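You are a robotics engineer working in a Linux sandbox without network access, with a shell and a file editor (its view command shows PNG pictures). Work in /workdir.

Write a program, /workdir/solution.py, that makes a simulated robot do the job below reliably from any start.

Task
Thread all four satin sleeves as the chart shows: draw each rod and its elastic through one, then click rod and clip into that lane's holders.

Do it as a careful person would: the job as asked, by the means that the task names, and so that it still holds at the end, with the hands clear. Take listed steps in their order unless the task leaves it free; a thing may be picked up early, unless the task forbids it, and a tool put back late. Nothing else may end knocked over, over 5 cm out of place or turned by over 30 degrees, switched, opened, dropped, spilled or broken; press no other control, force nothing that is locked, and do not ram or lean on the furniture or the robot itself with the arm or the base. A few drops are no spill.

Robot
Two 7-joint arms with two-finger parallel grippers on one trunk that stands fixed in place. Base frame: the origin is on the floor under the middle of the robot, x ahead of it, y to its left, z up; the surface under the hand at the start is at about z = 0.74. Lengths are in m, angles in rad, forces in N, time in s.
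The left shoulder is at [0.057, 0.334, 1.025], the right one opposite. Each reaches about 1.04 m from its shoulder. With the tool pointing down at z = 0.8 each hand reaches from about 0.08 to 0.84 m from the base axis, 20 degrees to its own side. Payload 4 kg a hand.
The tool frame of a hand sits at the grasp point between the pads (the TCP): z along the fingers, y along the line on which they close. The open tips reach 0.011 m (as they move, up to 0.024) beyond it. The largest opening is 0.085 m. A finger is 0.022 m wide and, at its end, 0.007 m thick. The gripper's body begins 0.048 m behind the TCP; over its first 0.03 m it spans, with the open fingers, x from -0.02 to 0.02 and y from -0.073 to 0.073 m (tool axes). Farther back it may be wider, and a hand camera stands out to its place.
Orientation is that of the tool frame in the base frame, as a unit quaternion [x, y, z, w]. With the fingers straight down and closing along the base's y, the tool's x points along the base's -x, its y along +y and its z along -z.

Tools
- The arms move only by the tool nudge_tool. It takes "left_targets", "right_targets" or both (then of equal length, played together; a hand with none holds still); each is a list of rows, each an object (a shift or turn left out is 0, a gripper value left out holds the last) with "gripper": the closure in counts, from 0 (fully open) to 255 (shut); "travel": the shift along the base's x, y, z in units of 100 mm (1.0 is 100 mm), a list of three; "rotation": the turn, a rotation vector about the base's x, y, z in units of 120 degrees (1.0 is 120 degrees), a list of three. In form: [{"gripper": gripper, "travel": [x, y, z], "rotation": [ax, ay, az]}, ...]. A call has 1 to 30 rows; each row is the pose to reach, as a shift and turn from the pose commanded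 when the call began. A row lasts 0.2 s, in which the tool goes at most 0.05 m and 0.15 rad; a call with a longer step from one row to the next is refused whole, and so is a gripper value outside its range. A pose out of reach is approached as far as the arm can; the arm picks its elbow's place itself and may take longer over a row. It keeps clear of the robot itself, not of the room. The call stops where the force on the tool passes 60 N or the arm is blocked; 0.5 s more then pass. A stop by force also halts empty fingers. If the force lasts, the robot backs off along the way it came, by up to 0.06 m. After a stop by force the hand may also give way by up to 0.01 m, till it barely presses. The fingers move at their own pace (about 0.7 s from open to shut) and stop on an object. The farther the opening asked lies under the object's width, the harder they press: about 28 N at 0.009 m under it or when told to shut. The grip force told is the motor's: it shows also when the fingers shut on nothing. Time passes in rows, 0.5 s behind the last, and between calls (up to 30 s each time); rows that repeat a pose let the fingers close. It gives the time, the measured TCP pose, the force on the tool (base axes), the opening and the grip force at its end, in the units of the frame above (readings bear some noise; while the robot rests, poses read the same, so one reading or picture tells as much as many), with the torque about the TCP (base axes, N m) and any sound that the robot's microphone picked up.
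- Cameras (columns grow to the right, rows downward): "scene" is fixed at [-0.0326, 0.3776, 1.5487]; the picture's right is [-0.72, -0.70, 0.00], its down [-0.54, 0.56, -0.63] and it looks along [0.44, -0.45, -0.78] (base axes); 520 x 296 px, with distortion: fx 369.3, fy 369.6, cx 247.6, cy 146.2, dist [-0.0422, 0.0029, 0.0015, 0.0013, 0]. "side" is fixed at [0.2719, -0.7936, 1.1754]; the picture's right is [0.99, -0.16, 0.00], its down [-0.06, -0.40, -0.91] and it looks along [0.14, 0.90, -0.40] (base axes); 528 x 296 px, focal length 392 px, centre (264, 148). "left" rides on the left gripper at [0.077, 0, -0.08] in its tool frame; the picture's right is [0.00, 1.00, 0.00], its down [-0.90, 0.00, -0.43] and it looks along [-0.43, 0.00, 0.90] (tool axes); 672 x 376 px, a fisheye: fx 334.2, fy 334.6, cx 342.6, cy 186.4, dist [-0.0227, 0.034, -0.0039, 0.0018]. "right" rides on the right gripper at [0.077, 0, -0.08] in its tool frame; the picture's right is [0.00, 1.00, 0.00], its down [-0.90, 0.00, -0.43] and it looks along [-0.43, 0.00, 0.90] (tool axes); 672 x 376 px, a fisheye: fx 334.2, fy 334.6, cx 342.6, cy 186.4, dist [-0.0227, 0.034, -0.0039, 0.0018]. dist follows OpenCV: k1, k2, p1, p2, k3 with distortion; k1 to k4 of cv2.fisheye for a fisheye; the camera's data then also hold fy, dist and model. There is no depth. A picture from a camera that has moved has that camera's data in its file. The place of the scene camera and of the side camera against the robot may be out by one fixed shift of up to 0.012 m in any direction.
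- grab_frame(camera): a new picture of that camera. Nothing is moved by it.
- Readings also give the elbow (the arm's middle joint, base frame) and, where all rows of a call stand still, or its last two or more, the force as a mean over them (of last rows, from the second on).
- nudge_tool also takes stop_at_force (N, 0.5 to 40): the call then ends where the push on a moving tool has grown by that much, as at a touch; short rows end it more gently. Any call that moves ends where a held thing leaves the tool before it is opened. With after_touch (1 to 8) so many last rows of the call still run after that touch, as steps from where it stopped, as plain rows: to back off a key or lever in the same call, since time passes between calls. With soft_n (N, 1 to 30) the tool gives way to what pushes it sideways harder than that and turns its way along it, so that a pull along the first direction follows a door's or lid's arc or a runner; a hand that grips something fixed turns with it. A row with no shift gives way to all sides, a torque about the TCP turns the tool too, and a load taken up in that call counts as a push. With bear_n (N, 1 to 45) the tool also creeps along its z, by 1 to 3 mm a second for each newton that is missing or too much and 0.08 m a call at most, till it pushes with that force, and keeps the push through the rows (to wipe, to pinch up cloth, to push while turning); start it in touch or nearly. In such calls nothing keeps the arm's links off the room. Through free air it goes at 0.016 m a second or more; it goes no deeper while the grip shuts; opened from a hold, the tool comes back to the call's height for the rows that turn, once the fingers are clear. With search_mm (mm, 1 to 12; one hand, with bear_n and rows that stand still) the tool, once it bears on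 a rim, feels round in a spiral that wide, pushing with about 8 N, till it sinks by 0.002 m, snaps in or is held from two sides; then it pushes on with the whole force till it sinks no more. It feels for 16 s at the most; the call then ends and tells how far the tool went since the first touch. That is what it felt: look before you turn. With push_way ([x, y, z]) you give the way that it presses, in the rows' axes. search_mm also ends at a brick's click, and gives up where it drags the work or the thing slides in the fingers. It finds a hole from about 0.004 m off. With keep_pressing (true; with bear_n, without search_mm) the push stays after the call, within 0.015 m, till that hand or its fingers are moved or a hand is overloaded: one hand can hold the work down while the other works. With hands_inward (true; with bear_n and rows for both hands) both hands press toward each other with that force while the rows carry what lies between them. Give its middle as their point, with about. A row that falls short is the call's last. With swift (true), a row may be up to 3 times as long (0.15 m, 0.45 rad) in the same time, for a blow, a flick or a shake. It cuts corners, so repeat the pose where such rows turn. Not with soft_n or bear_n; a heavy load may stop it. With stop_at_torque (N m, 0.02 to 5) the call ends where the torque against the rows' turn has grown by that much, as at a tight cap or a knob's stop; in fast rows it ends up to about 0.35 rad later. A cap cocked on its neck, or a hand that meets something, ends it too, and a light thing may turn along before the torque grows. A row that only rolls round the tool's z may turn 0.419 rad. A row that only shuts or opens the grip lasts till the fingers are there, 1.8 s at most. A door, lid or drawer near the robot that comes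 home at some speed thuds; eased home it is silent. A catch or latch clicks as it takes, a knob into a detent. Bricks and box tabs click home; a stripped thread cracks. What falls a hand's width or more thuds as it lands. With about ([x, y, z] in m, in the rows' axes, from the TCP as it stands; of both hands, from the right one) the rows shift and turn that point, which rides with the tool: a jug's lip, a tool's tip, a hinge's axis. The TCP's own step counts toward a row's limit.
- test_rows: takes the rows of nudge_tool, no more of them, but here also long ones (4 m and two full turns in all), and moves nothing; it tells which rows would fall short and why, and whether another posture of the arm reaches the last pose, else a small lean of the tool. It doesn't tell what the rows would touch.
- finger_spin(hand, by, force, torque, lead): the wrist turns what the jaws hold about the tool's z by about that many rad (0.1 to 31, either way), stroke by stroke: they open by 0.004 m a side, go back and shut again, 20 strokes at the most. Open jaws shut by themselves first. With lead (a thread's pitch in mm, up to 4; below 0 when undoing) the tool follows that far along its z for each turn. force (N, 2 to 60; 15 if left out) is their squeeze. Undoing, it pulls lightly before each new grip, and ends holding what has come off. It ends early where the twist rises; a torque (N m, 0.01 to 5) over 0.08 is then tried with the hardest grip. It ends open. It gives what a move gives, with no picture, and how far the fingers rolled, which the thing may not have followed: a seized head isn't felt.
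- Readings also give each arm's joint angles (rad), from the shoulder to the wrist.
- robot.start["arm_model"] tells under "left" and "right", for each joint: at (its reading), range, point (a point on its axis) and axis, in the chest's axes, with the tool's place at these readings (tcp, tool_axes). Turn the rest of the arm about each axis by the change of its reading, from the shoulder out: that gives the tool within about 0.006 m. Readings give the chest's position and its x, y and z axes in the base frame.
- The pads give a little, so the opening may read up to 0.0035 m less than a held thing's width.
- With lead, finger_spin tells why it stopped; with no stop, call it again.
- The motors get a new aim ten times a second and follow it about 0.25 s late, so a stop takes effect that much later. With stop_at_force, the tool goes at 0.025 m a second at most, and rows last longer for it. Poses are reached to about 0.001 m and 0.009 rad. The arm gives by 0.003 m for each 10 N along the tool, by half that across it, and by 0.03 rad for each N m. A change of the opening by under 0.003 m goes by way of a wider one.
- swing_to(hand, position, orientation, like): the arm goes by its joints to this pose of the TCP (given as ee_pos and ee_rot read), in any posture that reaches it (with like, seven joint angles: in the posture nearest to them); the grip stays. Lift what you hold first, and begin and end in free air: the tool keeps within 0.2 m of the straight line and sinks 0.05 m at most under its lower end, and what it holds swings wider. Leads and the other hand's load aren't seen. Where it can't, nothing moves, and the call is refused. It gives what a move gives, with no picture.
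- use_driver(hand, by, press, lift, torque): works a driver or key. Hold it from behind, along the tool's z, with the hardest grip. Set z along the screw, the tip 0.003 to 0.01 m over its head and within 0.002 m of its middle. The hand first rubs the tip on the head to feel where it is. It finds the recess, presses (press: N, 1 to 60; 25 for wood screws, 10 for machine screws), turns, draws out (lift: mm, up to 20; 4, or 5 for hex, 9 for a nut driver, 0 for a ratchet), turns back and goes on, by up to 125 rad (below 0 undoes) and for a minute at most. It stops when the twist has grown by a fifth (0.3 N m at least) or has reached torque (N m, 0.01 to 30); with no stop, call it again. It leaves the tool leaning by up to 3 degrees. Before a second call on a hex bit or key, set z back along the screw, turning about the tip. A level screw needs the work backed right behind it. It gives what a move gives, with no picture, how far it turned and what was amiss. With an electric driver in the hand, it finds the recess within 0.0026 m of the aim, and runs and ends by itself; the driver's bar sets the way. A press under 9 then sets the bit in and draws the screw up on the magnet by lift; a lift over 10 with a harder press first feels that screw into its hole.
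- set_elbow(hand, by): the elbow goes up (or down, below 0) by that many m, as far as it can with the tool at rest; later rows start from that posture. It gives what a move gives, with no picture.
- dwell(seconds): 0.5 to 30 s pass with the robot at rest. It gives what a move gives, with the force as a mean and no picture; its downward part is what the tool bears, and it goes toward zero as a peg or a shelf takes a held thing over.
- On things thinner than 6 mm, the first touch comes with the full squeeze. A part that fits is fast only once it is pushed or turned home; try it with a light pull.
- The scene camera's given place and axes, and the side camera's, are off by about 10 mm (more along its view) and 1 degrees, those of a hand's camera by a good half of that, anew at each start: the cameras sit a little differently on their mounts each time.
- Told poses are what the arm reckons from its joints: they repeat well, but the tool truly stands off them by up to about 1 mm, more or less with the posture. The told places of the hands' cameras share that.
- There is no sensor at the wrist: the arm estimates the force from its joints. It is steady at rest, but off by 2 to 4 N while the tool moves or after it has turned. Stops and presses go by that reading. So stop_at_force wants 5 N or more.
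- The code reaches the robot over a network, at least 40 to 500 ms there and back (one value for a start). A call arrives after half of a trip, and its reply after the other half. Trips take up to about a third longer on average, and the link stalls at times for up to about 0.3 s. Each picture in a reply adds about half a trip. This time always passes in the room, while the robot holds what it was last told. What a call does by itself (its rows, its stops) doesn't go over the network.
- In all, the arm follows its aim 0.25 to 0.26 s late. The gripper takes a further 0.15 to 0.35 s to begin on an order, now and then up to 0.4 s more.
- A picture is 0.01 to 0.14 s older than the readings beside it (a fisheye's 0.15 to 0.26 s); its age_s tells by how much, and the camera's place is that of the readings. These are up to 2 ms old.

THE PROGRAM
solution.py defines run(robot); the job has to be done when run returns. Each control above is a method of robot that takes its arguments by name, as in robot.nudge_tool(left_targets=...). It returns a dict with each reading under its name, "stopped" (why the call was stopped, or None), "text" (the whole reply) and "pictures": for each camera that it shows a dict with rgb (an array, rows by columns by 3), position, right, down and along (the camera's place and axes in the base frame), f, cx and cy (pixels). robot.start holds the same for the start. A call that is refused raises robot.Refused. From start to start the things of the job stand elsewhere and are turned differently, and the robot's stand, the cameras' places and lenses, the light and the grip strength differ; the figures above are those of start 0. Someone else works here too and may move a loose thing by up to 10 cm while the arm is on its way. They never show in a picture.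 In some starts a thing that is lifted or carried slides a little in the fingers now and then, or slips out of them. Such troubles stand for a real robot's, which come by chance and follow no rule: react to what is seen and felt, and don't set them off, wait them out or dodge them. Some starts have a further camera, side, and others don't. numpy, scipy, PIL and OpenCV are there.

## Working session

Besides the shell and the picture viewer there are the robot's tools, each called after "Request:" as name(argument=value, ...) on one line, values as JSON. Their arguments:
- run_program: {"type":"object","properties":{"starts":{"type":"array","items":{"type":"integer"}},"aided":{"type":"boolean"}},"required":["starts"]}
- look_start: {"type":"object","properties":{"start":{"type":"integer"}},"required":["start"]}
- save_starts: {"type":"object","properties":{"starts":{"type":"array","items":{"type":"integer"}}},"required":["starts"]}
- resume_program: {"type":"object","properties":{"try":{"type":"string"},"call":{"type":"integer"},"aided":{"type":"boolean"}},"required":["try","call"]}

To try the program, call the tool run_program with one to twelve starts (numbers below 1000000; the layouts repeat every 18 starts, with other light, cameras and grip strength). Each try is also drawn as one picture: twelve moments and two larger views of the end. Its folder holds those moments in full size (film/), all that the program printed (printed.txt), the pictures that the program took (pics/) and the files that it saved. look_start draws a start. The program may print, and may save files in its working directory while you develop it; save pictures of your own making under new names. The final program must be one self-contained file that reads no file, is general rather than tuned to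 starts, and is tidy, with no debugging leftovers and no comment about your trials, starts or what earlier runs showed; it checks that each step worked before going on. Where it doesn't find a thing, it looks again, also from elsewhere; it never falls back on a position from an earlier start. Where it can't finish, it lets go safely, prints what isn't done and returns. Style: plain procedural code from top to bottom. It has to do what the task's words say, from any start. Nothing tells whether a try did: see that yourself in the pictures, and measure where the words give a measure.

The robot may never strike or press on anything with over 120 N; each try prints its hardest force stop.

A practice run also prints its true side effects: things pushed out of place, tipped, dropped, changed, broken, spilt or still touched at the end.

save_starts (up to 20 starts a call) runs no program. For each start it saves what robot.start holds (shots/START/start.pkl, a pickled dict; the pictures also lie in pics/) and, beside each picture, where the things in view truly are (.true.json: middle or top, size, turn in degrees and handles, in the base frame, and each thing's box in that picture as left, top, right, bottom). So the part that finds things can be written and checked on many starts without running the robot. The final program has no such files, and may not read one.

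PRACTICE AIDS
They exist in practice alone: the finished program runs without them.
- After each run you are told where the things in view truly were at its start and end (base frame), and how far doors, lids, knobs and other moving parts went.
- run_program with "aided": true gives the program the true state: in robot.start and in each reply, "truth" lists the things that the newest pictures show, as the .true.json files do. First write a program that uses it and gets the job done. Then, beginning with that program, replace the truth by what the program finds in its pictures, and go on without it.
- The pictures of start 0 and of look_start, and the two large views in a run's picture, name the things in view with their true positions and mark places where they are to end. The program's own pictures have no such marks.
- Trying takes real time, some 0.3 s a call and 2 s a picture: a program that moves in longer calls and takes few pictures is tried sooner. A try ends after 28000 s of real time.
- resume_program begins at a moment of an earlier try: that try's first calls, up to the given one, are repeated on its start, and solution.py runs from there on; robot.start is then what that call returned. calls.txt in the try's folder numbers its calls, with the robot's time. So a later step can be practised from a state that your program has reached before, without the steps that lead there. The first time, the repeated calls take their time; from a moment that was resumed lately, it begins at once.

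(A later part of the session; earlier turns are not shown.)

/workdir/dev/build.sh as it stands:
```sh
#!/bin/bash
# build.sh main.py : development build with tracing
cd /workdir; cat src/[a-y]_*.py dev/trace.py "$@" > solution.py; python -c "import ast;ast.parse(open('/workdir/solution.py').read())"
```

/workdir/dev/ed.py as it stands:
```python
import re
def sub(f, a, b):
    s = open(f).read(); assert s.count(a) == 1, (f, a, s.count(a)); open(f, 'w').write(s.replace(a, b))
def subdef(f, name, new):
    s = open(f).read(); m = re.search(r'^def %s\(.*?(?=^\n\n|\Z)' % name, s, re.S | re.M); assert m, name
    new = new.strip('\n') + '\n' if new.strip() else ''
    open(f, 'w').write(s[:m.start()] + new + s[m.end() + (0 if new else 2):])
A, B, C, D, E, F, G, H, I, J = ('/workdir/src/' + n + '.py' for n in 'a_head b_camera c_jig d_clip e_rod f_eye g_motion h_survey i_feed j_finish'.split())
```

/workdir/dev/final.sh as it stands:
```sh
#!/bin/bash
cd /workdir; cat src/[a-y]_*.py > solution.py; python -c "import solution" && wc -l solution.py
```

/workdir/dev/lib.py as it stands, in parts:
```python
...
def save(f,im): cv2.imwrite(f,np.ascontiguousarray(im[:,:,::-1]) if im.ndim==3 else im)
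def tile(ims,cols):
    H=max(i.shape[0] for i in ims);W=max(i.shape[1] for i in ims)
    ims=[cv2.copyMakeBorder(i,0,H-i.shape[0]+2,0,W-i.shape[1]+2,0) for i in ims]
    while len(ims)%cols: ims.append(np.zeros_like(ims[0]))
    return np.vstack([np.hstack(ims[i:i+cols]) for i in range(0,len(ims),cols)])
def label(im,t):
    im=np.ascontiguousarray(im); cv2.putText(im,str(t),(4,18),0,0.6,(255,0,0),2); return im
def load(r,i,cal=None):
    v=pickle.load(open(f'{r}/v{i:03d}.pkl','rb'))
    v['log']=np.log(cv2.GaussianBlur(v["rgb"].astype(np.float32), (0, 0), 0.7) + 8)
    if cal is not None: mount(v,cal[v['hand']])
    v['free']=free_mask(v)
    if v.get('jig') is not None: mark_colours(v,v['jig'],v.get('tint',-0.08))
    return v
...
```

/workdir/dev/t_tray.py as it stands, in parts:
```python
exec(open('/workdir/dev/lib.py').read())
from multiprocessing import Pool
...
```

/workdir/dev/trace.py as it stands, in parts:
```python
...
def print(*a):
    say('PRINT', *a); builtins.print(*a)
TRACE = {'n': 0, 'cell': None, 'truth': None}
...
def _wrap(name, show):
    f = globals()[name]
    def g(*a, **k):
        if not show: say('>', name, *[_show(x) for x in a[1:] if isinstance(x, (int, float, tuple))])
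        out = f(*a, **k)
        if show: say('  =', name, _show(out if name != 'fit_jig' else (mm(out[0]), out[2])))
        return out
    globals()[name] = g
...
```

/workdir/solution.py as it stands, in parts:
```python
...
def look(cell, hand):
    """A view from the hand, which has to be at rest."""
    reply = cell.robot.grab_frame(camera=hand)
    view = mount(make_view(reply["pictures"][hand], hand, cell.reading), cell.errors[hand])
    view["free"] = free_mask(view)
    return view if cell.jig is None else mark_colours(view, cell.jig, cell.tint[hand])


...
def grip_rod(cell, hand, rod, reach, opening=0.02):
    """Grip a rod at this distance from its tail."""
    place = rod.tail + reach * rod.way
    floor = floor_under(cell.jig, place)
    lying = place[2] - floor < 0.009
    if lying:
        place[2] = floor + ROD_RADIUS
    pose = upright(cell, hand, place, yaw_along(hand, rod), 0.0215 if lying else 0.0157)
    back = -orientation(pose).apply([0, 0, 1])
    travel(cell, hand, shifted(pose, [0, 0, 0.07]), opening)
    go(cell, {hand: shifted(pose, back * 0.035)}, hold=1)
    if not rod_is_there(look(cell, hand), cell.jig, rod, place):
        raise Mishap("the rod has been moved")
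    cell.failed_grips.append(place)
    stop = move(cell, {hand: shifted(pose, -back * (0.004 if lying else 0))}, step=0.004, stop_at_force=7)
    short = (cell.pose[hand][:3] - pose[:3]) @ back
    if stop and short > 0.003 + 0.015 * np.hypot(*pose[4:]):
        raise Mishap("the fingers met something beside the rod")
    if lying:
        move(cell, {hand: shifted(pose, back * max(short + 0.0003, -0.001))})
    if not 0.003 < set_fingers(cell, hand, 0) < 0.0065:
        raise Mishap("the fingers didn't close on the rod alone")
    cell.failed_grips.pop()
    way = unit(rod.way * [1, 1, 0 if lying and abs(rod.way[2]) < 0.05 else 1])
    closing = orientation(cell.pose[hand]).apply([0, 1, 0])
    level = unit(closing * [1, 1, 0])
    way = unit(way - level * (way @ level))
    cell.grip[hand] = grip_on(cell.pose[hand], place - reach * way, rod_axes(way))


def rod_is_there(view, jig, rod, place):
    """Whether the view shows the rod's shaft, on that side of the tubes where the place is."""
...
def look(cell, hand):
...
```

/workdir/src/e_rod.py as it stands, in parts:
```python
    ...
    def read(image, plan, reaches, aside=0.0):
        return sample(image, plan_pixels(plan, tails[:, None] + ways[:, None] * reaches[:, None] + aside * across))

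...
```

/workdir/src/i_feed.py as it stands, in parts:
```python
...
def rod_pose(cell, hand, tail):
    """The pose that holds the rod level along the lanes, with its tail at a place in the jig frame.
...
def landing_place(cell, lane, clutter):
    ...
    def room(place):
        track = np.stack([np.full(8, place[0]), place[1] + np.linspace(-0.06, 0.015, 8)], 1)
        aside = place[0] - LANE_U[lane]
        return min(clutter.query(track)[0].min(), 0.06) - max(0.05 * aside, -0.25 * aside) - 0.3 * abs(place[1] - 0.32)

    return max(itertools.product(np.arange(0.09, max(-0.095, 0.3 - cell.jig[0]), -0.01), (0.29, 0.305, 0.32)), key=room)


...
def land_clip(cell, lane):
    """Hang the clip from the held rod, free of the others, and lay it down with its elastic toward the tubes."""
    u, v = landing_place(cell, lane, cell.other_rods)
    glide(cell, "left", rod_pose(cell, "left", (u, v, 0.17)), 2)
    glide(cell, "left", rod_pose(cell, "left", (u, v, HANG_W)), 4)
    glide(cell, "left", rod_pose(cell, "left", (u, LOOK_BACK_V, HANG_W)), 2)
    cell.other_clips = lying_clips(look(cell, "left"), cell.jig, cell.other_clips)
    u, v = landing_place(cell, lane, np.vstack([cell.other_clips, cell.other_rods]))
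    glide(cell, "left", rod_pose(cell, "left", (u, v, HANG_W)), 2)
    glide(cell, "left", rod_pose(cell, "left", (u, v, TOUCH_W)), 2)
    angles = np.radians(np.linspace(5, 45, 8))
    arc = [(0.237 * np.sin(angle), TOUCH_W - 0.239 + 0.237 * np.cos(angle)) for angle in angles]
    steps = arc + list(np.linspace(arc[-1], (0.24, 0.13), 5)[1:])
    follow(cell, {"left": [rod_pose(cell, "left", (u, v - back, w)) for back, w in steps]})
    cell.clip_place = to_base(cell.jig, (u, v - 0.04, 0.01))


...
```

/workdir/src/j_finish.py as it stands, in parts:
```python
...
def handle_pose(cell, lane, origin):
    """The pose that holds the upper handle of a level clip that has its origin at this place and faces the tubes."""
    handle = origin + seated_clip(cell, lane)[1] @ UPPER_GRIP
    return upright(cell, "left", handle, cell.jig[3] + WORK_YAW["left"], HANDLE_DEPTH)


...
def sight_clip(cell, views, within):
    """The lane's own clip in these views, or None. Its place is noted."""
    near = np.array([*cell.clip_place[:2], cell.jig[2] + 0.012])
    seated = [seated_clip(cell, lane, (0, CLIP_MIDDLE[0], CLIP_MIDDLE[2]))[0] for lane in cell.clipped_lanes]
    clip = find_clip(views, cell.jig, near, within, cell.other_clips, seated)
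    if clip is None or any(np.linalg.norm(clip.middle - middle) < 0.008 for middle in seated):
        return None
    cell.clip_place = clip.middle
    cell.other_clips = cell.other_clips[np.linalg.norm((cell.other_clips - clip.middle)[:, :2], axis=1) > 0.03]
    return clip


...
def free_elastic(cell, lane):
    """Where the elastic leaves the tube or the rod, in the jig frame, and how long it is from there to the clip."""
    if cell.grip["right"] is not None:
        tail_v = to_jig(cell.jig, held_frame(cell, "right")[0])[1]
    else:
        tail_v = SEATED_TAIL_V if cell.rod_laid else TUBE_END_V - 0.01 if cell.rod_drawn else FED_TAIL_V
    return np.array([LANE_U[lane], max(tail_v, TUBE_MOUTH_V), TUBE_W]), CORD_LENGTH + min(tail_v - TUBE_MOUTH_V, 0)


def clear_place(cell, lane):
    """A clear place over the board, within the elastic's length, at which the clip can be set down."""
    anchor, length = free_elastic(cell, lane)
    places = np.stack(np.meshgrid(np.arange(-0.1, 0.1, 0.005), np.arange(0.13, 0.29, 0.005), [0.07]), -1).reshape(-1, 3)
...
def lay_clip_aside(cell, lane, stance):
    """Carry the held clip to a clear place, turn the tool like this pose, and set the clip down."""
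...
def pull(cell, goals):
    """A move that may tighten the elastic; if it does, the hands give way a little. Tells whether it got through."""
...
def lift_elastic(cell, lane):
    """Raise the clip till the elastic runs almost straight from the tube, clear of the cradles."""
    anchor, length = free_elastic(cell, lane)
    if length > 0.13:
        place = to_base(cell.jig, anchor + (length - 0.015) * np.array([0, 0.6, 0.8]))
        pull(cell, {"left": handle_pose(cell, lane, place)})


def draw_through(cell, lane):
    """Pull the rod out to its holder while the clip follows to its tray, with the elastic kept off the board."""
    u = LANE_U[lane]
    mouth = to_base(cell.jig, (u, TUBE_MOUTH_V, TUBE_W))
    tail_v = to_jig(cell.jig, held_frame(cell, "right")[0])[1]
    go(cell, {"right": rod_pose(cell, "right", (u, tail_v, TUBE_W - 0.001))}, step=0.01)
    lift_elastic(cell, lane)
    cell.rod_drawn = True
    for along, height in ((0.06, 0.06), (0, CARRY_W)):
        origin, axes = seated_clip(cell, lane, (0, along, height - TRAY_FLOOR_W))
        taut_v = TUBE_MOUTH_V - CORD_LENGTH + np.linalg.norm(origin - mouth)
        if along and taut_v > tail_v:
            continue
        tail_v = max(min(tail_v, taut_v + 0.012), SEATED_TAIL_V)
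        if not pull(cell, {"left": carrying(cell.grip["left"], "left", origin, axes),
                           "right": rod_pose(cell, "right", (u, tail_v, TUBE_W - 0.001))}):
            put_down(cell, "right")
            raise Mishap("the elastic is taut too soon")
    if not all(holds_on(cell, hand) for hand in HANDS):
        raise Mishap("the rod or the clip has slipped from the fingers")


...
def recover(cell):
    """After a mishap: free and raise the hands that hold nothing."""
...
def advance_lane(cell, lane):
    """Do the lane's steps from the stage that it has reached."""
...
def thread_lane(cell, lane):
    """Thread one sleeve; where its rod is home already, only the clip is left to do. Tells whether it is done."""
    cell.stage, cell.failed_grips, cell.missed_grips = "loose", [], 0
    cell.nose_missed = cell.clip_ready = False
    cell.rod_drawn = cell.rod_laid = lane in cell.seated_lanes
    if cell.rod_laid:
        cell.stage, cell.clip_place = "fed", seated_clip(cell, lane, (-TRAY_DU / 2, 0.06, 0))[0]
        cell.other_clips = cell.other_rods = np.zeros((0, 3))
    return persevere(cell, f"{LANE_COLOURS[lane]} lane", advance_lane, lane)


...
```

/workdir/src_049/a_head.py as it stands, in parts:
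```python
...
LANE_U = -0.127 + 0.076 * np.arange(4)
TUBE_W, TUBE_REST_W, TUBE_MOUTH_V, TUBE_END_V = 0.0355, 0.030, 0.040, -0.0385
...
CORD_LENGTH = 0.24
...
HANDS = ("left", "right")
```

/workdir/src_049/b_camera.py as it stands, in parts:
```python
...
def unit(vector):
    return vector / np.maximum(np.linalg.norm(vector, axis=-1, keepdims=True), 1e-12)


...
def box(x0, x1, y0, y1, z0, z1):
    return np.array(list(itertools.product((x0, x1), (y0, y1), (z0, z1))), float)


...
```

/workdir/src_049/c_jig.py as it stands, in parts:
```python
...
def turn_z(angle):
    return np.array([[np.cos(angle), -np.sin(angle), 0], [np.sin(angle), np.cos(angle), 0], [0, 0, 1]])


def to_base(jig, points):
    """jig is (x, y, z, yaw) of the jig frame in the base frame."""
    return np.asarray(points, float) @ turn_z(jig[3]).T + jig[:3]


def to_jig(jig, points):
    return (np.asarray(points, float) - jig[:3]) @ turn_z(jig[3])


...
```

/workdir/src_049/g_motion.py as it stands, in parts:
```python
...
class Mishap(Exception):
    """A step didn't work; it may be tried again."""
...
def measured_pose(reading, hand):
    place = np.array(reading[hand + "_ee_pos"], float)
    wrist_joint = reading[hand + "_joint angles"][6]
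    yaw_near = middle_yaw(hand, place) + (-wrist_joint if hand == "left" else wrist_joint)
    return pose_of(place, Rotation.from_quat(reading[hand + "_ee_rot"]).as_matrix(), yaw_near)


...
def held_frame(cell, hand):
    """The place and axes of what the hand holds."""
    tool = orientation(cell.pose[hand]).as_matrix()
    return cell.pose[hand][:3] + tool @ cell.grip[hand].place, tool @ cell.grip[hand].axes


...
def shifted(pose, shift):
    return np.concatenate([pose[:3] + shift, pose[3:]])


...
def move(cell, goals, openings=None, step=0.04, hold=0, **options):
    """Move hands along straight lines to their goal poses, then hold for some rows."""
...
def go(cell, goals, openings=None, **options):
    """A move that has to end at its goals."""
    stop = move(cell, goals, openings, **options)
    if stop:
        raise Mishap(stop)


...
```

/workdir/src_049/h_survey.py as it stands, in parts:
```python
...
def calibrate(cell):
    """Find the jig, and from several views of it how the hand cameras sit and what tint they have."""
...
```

View /workdir/v/m.png

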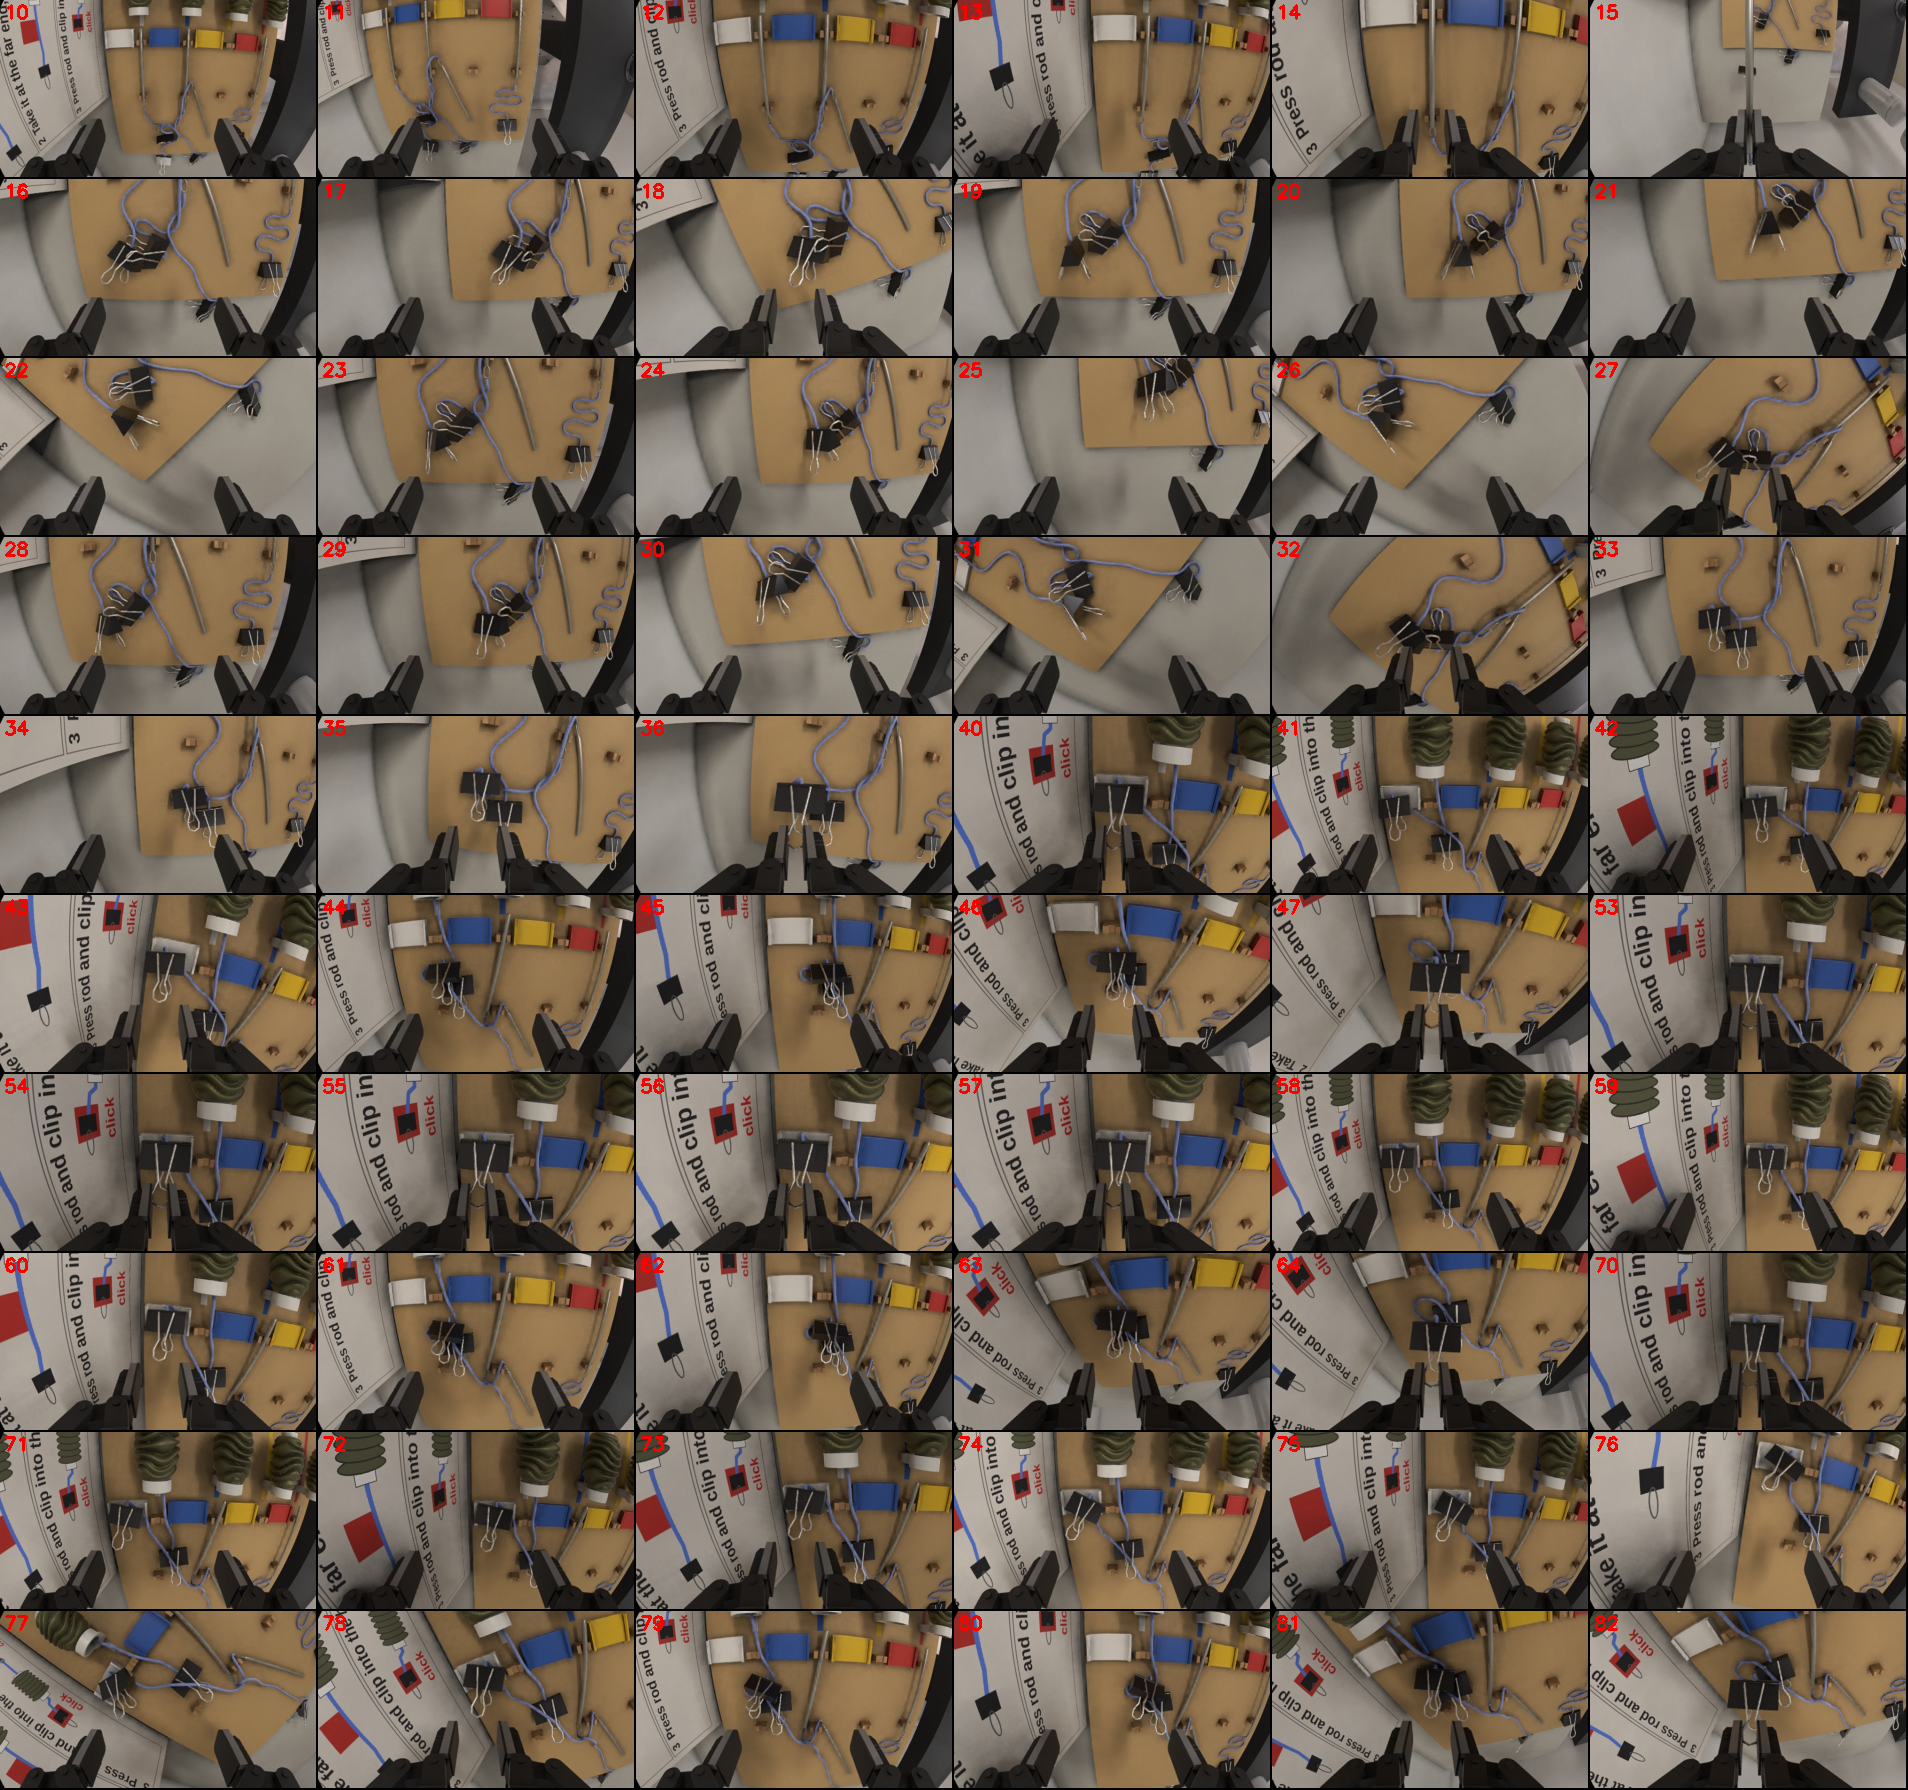

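```bash
cd /workdir; grep -n -B7 "^PRINT.*60 N" runs/050_start321/log.txt | cut -c1-190; python - <<'EOF'
import sys; sys.path.insert(0,'/workdir/dev')
from ed import *
sub(I,'''        return min(clutter.query(track)[0].min(), 0.06) - max(0.05 * aside, -0.25 * aside) - 0.3 * abs(place[1] - 0.32)

    return max(itertools.product(np.arange(0.09, max(-0.095, 0.3 - cell.jig[0]), -0.01), (0.29, 0.305, 0.32)), key=room)
''','''        astray = max(0.05 * aside, -0.25 * aside) + 0.5 * max(place[0] - 0.09, 0) + 0.3 * abs(place[1] - 0.32)
        return min(clutter.query(track)[0].min(), 0.06) - astray

    return max(itertools.product(np.arange(0.12, max(-0.095, 0.3 - cell.jig[0]), -0.01), (0.29, 0.305, 0.32)), key=room)
''')
sub(I,'''    cell.clip_place = to_base(cell.jig, (u, v - 0.04, 0.01))
''','''    cell.clip_place = cell.landing = to_base(cell.jig, (u, v - 0.04, 0.01))
''')
sub(J,'''    cell.clip_place = clip.middle
    cell.other_clips = cell.other_clips[np.linalg.norm((cell.other_clips - clip.middle)[:, :2], axis=1) > 0.03]
''','''    gaps = np.linalg.norm((cell.other_clips - clip.middle)[:, :2], axis=1)
    cell.clip_place, cell.other_clips = clip.middle, cell.other_clips[gaps > 0.03]
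    cell.clip_in_doubt |= bool(np.any(gaps < 0.045))
''')
sub(J,'''def draw_through(cell, lane):
''','''def is_tied(cell, lane):
    """Whether the held clip is the held rod's own: a light tug then tightens the elastic between them."""
    u, start, way = LANE_U[lane], cell.pose["right"], turn_z(cell.jig[3]) @ unit(np.array([0, 1, 1]))
    tail_v = min(to_jig(cell.jig, held_frame(cell, "right")[0])[1], TUBE_MOUTH_V - 0.04)
    length = CORD_LENGTH + tail_v - TUBE_MOUTH_V
    slack = handle_pose(cell, lane, to_base(cell.jig, (u, TUBE_MOUTH_V, TUBE_W)) + (length - 0.015) * way)
    if not pull(cell, {"left": slack, "right": rod_pose(cell, "right", (u, tail_v, TUBE_W - 0.001))}):
        return True
    stop = move(cell, {"left": shifted(slack, 0.05 * way)}, step=0.002, stop_at_force=6)
    go(cell, {"left": slack}, step=0.01)
    if not stop:
        move(cell, {"right": start}, step=0.005, stop_at_force=7)
    return bool(stop)


def reject_clip(cell, lane):
    """Lay the held clip down well away from where the lane's own clip must be, and note it as another one."""
    spread = box(-0.03, 0.03, -0.05, 0.01, 0, 0)
    others = cell.other_clips
    cell.other_clips = np.vstack([others, cell.landing + spread, cell.clip_place + spread / 2])
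    lay_clip_aside(cell, lane, cell.pose["left"])
    body = np.array(list(itertools.product(np.linspace(-0.02, 0.02, 5), np.linspace(0, 0.024, 4), [0])))
    cell.other_clips = np.vstack([others, cell.clip_place + body @ turn_z(cell.jig[3]).T])
    cell.clip_place = cell.landing - [0, 0.02, 0]
    raise Mishap("the clip belongs to another rod")


def draw_through(cell, lane):
''')
sub(J,'''    tail_v = to_jig(cell.jig, held_frame(cell, "right")[0])[1]
    go(cell, {"right": rod_pose(cell, "right", (u, tail_v, TUBE_W - 0.001))}, step=0.01)
    lift_elastic(cell, lane)
    cell.rod_drawn = True
''','''    tail_v = to_jig(cell.jig, held_frame(cell, "right")[0])[1]
    go(cell, {"right": rod_pose(cell, "right", (u, tail_v, TUBE_W - 0.001))}, step=0.01)
    lift_elastic(cell, lane)
    was_drawn, cell.rod_drawn = cell.rod_drawn, True
    if cell.clip_in_doubt and not is_tied(cell, lane):
        cell.rod_drawn = was_drawn
        reject_clip(cell, lane)
    cell.clip_in_doubt, tail_v = False, to_jig(cell.jig, held_frame(cell, "right")[0])[1]
''')
sub(J,'''    cell.nose_missed = cell.clip_ready = False
''','''    cell.nose_missed = cell.clip_ready = cell.clip_in_doubt = False
''')
EOF
awk 'length>120' src/*.py
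cat > dev/x_tug.py <<'EOF'

_take = take_clip
def take_clip(cell, lane):
    if not TRACE.get('staged'):
        TRACE['staged'] = True
        o = cell.other_clips; q = to_jig(cell.jig, o); o = o[(np.abs(q[:, 0]) < 0.16) & (q[:, 1] > 0.25) & (q[:, 1] < 0.42)]
        cell.clip_place = o[np.linalg.norm(o - cell.landing, axis=1).argmin()]
        cell.other_clips = cell.other_clips[np.linalg.norm(cell.other_clips - cell.clip_place, axis=1) > 0.05]
    _take(cell, lane); cell.clip_in_doubt = True
_wrap('is_tied', True)
def run(robot):
    cell = SimpleNamespace(robot=robot, reading=robot.start, clicked=False, jig=None, jig_lost=False,
                           clipped_lanes=[], seated_lanes=set(), grip={hand: None for hand in HANDS},
                           pose={hand: measured_pose(robot.start, hand) for hand in HANDS},
                           errors={hand: np.zeros(6) for hand in HANDS}, tint={hand: 0.0 for hand in HANDS})
    calibrate(cell)
    cell.stage, cell.failed_grips, cell.missed_grips = "loose", [], 0
    cell.nose_missed = cell.clip_ready = cell.clip_in_doubt = cell.rod_drawn = cell.rod_laid = False
    globals()['seat_rod'] = lambda cell, lane: None
    for _ in range(4):
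        try:
            advance_lane(cell, 3); break
        except Mishap as m:
            print(m); recover(cell)
    raise RuntimeError('end of development test')
EOF
dev/build.sh dev/x_tug.py
```

```text
1269-   . 1364.1 l [-2.3, 17.4, 119.7] [179.0, 0.0, 0.0] F [-0.4, 2.1, 1.1] w 0.0851 e 0.2  
1270-   . view 226 left
1271-  = inspect_rod [rod [-71.2, 58.2, 4.7]>[78.7, 53.3, 5.9] 0.52 0.49, []]
1272-  = clear_reach 0.02
1273-> grip_rod 0.02
1274-   . 1366.7 l [-51.6, 58.4, 94.2] [178.0, 0.0, 0.0] F [-0.8, 0.9, -0.1] w 0.0198 e 0.21  
1275-   . 1367.7 l [-51.2, 58.2, 68.3] [178.0, 0.0, -0.0] F [0.5, 1.1, 1.1] w 0.0198 e 0.2 stopped in row 2 (left hand): the force on the tool passed its limit at 60 N (the readings are from
1276:PRINT yellow lane: stopped in row 2 (left hand): the force on the tool passed its limit at 60 N (the readings are from after the stop); the commanded pose is now the measured one
--
1733-   . 1891.1 l [67.1, 18.6, 119.8] [79.0, 0.0, 0.0] F [1.6, -2.0, 0.3] w 0.0851 e 0.21  
1734-   . view 338 left
1735-  = inspect_rod [rod [43.0, 109.8, 2.8]>[14.6, -37.5, 4.4] 0.40 0.62, []]
1736-  = clear_reach 0.09
1737-> grip_rod 0.09
1738-   . 1893.6 l [24.7, 21.6, 93.9] [79.0, 0.0, 0.0] F [2.5, -1.3, 0.5] w 0.0198 e 0.21  
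1739-   . 1894.6 l [24.8, 21.1, 74.9] [79.0, 0.0, -0.0] F [2.8, -0.7, 2.9] w 0.0205 e 0.21 stopped in row 2 (left hand): the force on the tool passed its limit at 60 N (the readings are from
1740:PRINT red lane: stopped in row 2 (left hand): the force on the tool passed its limit at 60 N (the readings are from after the stop); the commanded pose is now the measured one
--
2010-   . 2186.2 l [69.8, 16.8, 118.5] [79.0, 0.0, 0.0] F [-1.3, -1.1, 0.1] w 0.0851 e 0.2  
2011-   . view 412 left
2012-  = inspect_rod [rod [42.3, 113.0, 5.2]>[16.4, -34.8, 5.4] 0.43 0.53, []]
2013-  = clear_reach 0.105
2014-> grip_rod 0.105
2015-   . 2188.8 l [24.2, 8.9, 92.5] [80.0, 0.0, 0.0] F [-0.2, -1.4, -1.3] w 0.0198 e 0.19  
2016-   . 2189.8 l [24.1, 8.8, 75.1] [80.0, -0.0, 0.0] F [-0.7, 0.0, 2.0] w 0.0198 e 0.19 stopped in row 2 (left hand): the force on the tool passed its limit at 60 N (the readings are from 
2017:PRINT red lane: stopped in row 2 (left hand): the force on the tool passed its limit at 60 N (the readings are from after the stop); the commanded pose is now the measured one
```

Request:
run_program(starts=[315,312])

```text
start 315: the program crashed; ended at 346 s after 210 calls; force stops 0; side effects: cord rod is still touched; picture: runs/051_start315/film.png
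truly, at the start (base frame, m): elastic cord middle [0.265, 0.122, 0.755]; stop clip middle [0.258, 0.19, 0.771], turned -90.0 degrees; jig rod middle [0.252, 0.005, 0.766], turned -90.0 degrees; elastic cord middle [0.328, 0.157, 0.754]; stop clip middle [0.316, 0.279, 0.759], turned -93.0 degrees; jig rod middle [0.328, 0.005, 0.766], turned -90.0 degrees; elastic cord middle [0.438, 0.133, 0.755]; stop clip middle [0.512, 0.21, 0.771], turned -118.0 degrees; jig rod middle [0.404, 0.005, 0.766], turned -90.0 degrees; elastic cord middle [0.452, 0.167, 0.754]; stop clip middle [0.431, 0.267, 0.759], turned -158.0 degrees; jig rod middle [0.48, 0.005, 0.766], turned -90.0 degrees; threading chart middle [0.597, -0.13, 0.886], turned -90.0 degrees; threading jig middle [0.379, -0.13, 0.773], turned -90.0 degrees
truly, at the end (base frame, m): elastic cord middle [0.265, 0.122, 0.755]; stop clip middle [0.258, 0.19, 0.771], turned -90.0 degrees; jig rod middle [0.252, 0.005, 0.766], turned -90.0 degrees; elastic cord middle [0.328, 0.157, 0.754]; stop clip middle [0.316, 0.279, 0.759], turned -93.0 degrees; jig rod middle [0.328, 0.005, 0.766], turned -90.0 degrees; elastic cord middle [0.458, 0.079, 0.758]; stop clip middle [0.451, 0.113, 0.773], turned -7.0 degrees; jig rod middle [0.404, 0.005, 0.766], turned -90.0 degrees; elastic cord middle [0.461, 0.037, 0.76]; stop clip middle [0.425, 0.125, 0.783], turned 179.0 degrees; jig rod middle [0.48, -0.123, 0.788], turned -90.0 degrees; threading jig middle [0.38, -0.13, 0.773], turned -90.0 degrees; threading chart middle [0.597, -0.13, 0.886], turned -90.0 degrees
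the clip belongs to another rod
stopped in row 9 (left hand): the force on the tool changed by as much as was asked; the commanded pose now lies on the row's line, as far along as the tool got
stopped in row 8 (left hand): the force on the tool changed by as much as was asked; the commanded pose now lies on the row's line, as far along as the tool got
the clip belongs to another rod
Traceback (most recent call last):
  File "solution.py", line 2179, in run
    raise RuntimeError('end of development test')
RuntimeError: end of development test

start 312: the program crashed; ended at 518 s after 254 calls; force stops 0; side effects: cord rod is still touched; picture: runs/051_start312/film.png
truly, at the start (base frame, m): elastic cord middle [0.375, 0.153, 0.755]; stop clip middle [0.361, 0.201, 0.771], turned -9.0 degrees; jig rod middle [0.347, -0.001, 0.766], turned -90.0 degrees; elastic cord middle [0.436, 0.115, 0.755]; stop clip middle [0.429, 0.184, 0.771], turned -90.0 degrees; jig rod middle [0.423, -0.001, 0.766], turned -90.0 degrees; elastic cord middle [0.499, 0.15, 0.755]; stop clip middle [0.5, 0.232, 0.771], turned -78.0 degrees; jig rod middle [0.499, -0.001, 0.766], turned -90.0 degrees; elastic cord middle [0.598, 0.136, 0.755]; stop clip middle [0.666, 0.224, 0.765], turned -156.0 degrees; jig rod middle [0.575, -0.001, 0.766], turned -90.0 degrees; threading jig middle [0.474, -0.136, 0.773], turned -90.0 degrees; threading chart middle [0.697, -0.13, 0.886], turned -90.0 degrees
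truly, at the end (base frame, m): elastic cord middle [0.375, 0.153, 0.755]; stop clip middle [0.361, 0.201, 0.771], turned -9.0 degrees; jig rod middle [0.347, -0.001, 0.766], turned -90.0 degrees; elastic cord middle [0.44, 0.104, 0.755]; stop clip middle [0.429, 0.184, 0.771], turned -90.0 degrees; jig rod middle [0.423, -0.001, 0.766], turned -90.0 degrees; elastic cord middle [0.56, 0.094, 0.756]; stop clip middle [0.571, 0.139, 0.773], turned -93.0 degrees; jig rod middle [0.499, -0.001, 0.766], turned -90.0 degrees; elastic cord middle [0.518, -0.012, 0.766]; stop clip middle [0.458, 0.096, 0.775], turned -96.0 degrees; jig rod middle [0.574, -0.122, 0.787], turned -90.0 degrees; threading jig middle [0.474, -0.136, 0.773], turned -90.0 degrees; threading chart middle [0.697, -0.13, 0.886], turned -90.0 degrees
the clip belongs to another rod
the clip belongs to another rod
the clip belongs to another rod
the clip belongs to another rod
Traceback (most recent call last):
  File "solution.py", line 2179, in run
    raise RuntimeError('end of development test')
RuntimeError: end of development test
```

```bash
cd /workdir; for s in 312 315; do echo == $s; grep -B4 "is_tied" runs/051_start$s/log.txt | cut -c1-130; done; python - <<'EOF'
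exec(open('/workdir/dev/lib.py').read())
ims=[]
for r in ('runs/051_start312','runs/051_start315'):
  for f in sorted(glob.glob(r+'/v*.pkl')):
    v=pickle.load(open(f,'rb'))
    if v['hand']=='left' and v['id']>15 and v['width']<0.06: ims.append(label(cv2.resize(v['rgb'],None,fx=0.55,fy=0.55,interpolation=cv2.INTER_AREA),r[-3:]+':'+str(v['id'])))
print(len(ims)); save('v/m.png',tile(ims[:30],5))
EOF
```

```text
== 312
   . 167.4 r [101.2, -137.8, 49.7] [-90.0, 0.0, 0.0] F [-1.1, -0.1, 0.3] w 0.0049 e -0.24  
   . 174.3 l [100.9, 238.9, 253.1] [90.0, 0.0, 0.0] F [-0.3, 0.5, -2.0] w 0.0125 e 0.37  
   . 176.2 l [101.1, 202.5, 217.7] [90.0, 0.0, 0.0] F [-0.1, 1.7, 0.0] w 0.0125 e 0.35  
   . 180.5 r [100.3, -54.3, 49.9] [-90.0, 0.0, 0.0] F [0.0, 0.1, 1.1] w 0.0049 e -0.19  
  = is_tied False
--
   . 277.2 r [100.4, -137.7, 50.0] [-90.0, 0.0, 0.0] F [0.7, 0.1, -1.0] w 0.0052 e -0.24  
   . 284.1 l [100.8, 237.9, 251.3] [90.0, 0.0, 0.0] F [0.1, -2.4, -3.6] w 0.0125 e 0.37  
   . 286.0 l [101.0, 202.8, 216.5] [90.0, 0.0, 0.0] F [0.3, -0.4, 0.0] w 0.0125 e 0.34  
   . 290.4 r [100.8, -54.0, 50.3] [-90.0, 0.0, 0.0] F [-0.6, -0.8, 0.5] w 0.0049 e -0.19  
  = is_tied False
--
   . 383.0 r [100.3, -144.0, 50.2] [-90.0, 0.0, 0.0] F [1.1, 1.5, -0.6] w 0.0049 e -0.24  
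   . 390.1 l [101.1, 237.4, 251.3] [90.0, 0.0, 0.0] F [-1.6, -3.7, -2.5] w 0.0125 e 0.37  
   . 392.2 l [100.9, 202.8, 216.5] [90.0, 0.0, 0.0] F [-0.2, 0.1, 1.0] w 0.0125 e 0.35  
   . 397.0 r [100.0, -53.8, 49.3] [-90.0, 0.0, 0.0] F [-0.3, -1.6, -1.2] w 0.0049 e -0.18  
  = is_tied False
--
   . 490.0 r [101.0, -143.5, 50.1] [-90.0, 0.0, 0.0] F [2.8, 0.1, -0.7] w 0.0052 e -0.24  
   . 496.9 l [100.8, 238.7, 252.2] [90.0, 0.0, 0.0] F [-0.2, 0.1, -0.6] w 0.0125 e 0.37  
   . 498.8 l [100.8, 202.7, 216.7] [90.0, 0.0, 0.0] F [0.8, 0.7, -0.7] w 0.0125 e 0.35  
   . 503.3 r [101.0, -53.8, 50.4] [-90.0, 0.0, 0.0] F [1.5, -2.3, 0.1] w 0.0052 e -0.19  
  = is_tied False
== 315
   . 133.4 r [101.1, -137.9, 49.7] [-90.0, 0.0, 0.0] F [-0.6, 1.7, 0.0] w 0.0048 e -0.24  
   . 139.6 l [100.9, 238.9, 253.5] [90.0, 0.0, 0.0] F [0.2, -0.7, 0.6] w 0.0123 e 0.41  
   . 141.2 l [101.0, 203.4, 217.4] [90.0, 0.0, 0.0] F [0.9, 0.1, 1.7] w 0.0123 e 0.39  
   . 145.2 r [101.5, -54.3, 49.7] [-90.0, 0.0, 0.0] F [-0.4, 0.7, -1.5] w 0.0048 e -0.19  
  = is_tied False
--
   . 324.1 r [99.5, -137.2, 50.1] [-90.0, 0.0, 0.0] F [0.7, 0.7, -0.3] w 0.0051 e -0.24  
   . 330.3 l [99.5, 239.5, 250.5] [90.0, 0.0, 0.0] F [1.2, -3.3, -3.0] w 0.0123 e 0.46  
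   . 331.9 l [100.3, 205.2, 215.8] [90.0, 0.0, 0.0] F [0.4, -0.8, 0.6] w 0.0123 e 0.44  
   . 335.9 r [100.1, -54.4, 50.3] [-90.0, 0.0, 0.0] F [-1.1, 0.2, -0.5] w 0.0051 e -0.19  
  = is_tied False
15
```

View /workdir/v/m.png

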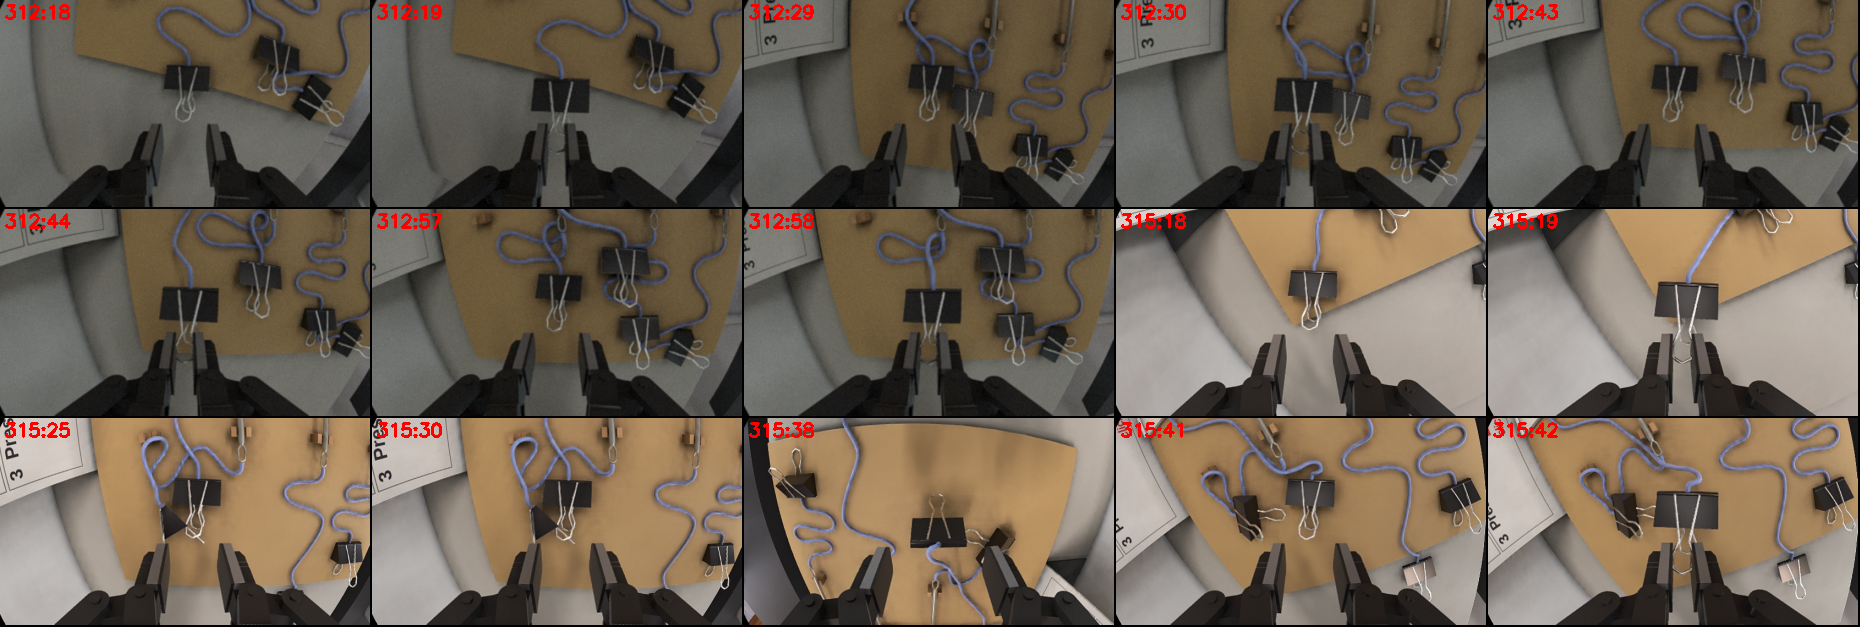

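```bash
cd /workdir; python - <<'EOF'
import sys; sys.path.insert(0,'/workdir/dev')
from ed import *
sub(J,'''    stop = move(cell, {"left": shifted(slack, 0.05 * way)}, step=0.002, stop_at_force=6)
    go(cell, {"left": slack}, step=0.01)
    if not stop:
        move(cell, {"right": start}, step=0.005, stop_at_force=7)
    return bool(stop)
''','''    stop = move(cell, {"left": shifted(slack, 0.06 * way)}, step=0.004, hold=4, stop_at_force=7)
    tied = bool(stop) or -way @ cell.reading["left_ft_force"] > 2.5
    go(cell, {"left": slack}, step=0.01)
    if not tied:
        move(cell, {"right": start}, step=0.005, stop_at_force=7)
    return tied
''')
subdef(J,'reject_clip','''def reject_clip(cell, lane):
    """Lay the held clip down well away from where the lane's own clip must be, and note it as another one."""
    body = np.array(list(itertools.product(np.linspace(-0.02, 0.02, 5), np.linspace(0, 0.024, 4), [0])))
    others, own_place = cell.other_clips, cell.landing - [0, 0.02, 0]
    cell.other_clips = np.vstack([others, cell.landing + body, own_place + body, cell.clip_place + body / 2])
    lay_clip_aside(cell, lane, cell.pose["left"])
    cell.other_clips, cell.clip_place = np.vstack([others, cell.clip_place + body]), own_place
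    raise Mishap("the clip belongs to another rod")
''')
sub(I,'''    go(cell, {hand: shifted(pose, back * 0.035)}, hold=1)
    if not rod_is_there(look(cell, hand), cell.jig, rod, place):
        raise Mishap("the rod has been moved")
    cell.failed_grips.append(place)
''','''    cell.failed_grips.append(place)
    go(cell, {hand: shifted(pose, back * 0.035)}, step=0.005, hold=1, stop_at_force=12)
    if not rod_is_there(look(cell, hand), cell.jig, rod, place):
        raise Mishap("the rod has been moved")
''')
EOF
awk 'length>120' src/*.py; dev/final.sh; sed -n '/^def is_tied/,/^def press_home/p' solution.py; python - <<'EOF'
import numpy as np, builtins, ast, solution as s
print(-np.array([0,.707,.707]) @ [0.1,-2.4,-3.6])
t=ast.parse(open('solution.py').read())
for f in [n for n in t.body if isinstance(n,ast.FunctionDef)]:
    bound={a.arg for n in ast.walk(f) if isinstance(n,ast.arguments) for a in n.args+n.kwonlyargs+[x for x in (n.vararg,n.kwarg) if x]}|{n.id for n in ast.walk(f) if isinstance(n,ast.Name) and not isinstance(n.ctx,ast.Load)}|{n.name for n in ast.walk(f) if isinstance(n,(ast.FunctionDef,ast.ExceptHandler))}
    for n in ast.walk(f):
        if isinstance(n,ast.Name) and n.id not in bound and not hasattr(s,n.id) and not hasattr(builtins,n.id): print('undefined',f.name,n.id)
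EOF
cp -r src src_052
```

```text
2090 solution.py
def is_tied(cell, lane):
    """Whether the held clip is the held rod's own: a light tug then tightens the elastic between them."""
    u, start, way = LANE_U[lane], cell.pose["right"], turn_z(cell.jig[3]) @ unit(np.array([0, 1, 1]))
    tail_v = min(to_jig(cell.jig, held_frame(cell, "right")[0])[1], TUBE_MOUTH_V - 0.04)
    length = CORD_LENGTH + tail_v - TUBE_MOUTH_V
    slack = handle_pose(cell, lane, to_base(cell.jig, (u, TUBE_MOUTH_V, TUBE_W)) + (length - 0.015) * way)
    if not pull(cell, {"left": slack, "right": rod_pose(cell, "right", (u, tail_v, TUBE_W - 0.001))}):
        return True
    stop = move(cell, {"left": shifted(slack, 0.06 * way)}, step=0.004, hold=4, stop_at_force=7)
    tied = bool(stop) or -way @ cell.reading["left_ft_force"] > 2.5
    go(cell, {"left": slack}, step=0.01)
    if not tied:
        move(cell, {"right": start}, step=0.005, stop_at_force=7)
    return tied


def reject_clip(cell, lane):
    """Lay the held clip down well away from where the lane's own clip must be, and note it as another one."""
    body = np.array(list(itertools.product(np.linspace(-0.02, 0.02, 5), np.linspace(0, 0.024, 4), [0])))
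    others, own_place = cell.other_clips, cell.landing - [0, 0.02, 0]
    cell.other_clips = np.vstack([others, cell.landing + body, own_place + body, cell.clip_place + body / 2])
    lay_clip_aside(cell, lane, cell.pose["left"])
    cell.other_clips, cell.clip_place = np.vstack([others, cell.clip_place + body]), own_place
    raise Mishap("the clip belongs to another rod")


def draw_through(cell, lane):
    """Pull the rod out to its holder while the clip follows to its tray, with the elastic kept off the board."""
    u = LANE_U[lane]
    mouth = to_base(cell.jig, (u, TUBE_MOUTH_V, TUBE_W))
    tail_v = to_jig(cell.jig, held_frame(cell, "right")[0])[1]
    go(cell, {"right": rod_pose(cell, "right", (u, tail_v, TUBE_W - 0.001))}, step=0.01)
    lift_elastic(cell, lane)
    was_drawn, cell.rod_drawn = cell.rod_drawn, True
    if cell.clip_in_doubt and not is_tied(cell, lane):
        cell.rod_drawn = was_drawn
        reject_clip(cell, lane)
    cell.clip_in_doubt, tail_v = False, to_jig(cell.jig, held_frame(cell, "right")[0])[1]
    for along, height in ((0.06, 0.06), (0, CARRY_W)):
        origin, axes = seated_clip(cell, lane, (0, along, height - TRAY_FLOOR_W))
        taut_v = TUBE_MOUTH_V - CORD_LENGTH + np.linalg.norm(origin - mouth)
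        if along and taut_v > tail_v:
            continue
        tail_v = max(min(tail_v, taut_v + 0.012), SEATED_TAIL_V)
        if not pull(cell, {"left": carrying(cell.grip["left"], "left", origin, axes),
                           "right": rod_pose(cell, "right", (u, tail_v, TUBE_W - 0.001))}):
            put_down(cell, "right")
            raise Mishap("the elastic is taut too soon")
    if not all(holds_on(cell, hand) for hand in HANDS):
        raise Mishap("the rod or the clip has slipped from the fingers")


def press_home(cell, hand, poses):
4.242
```

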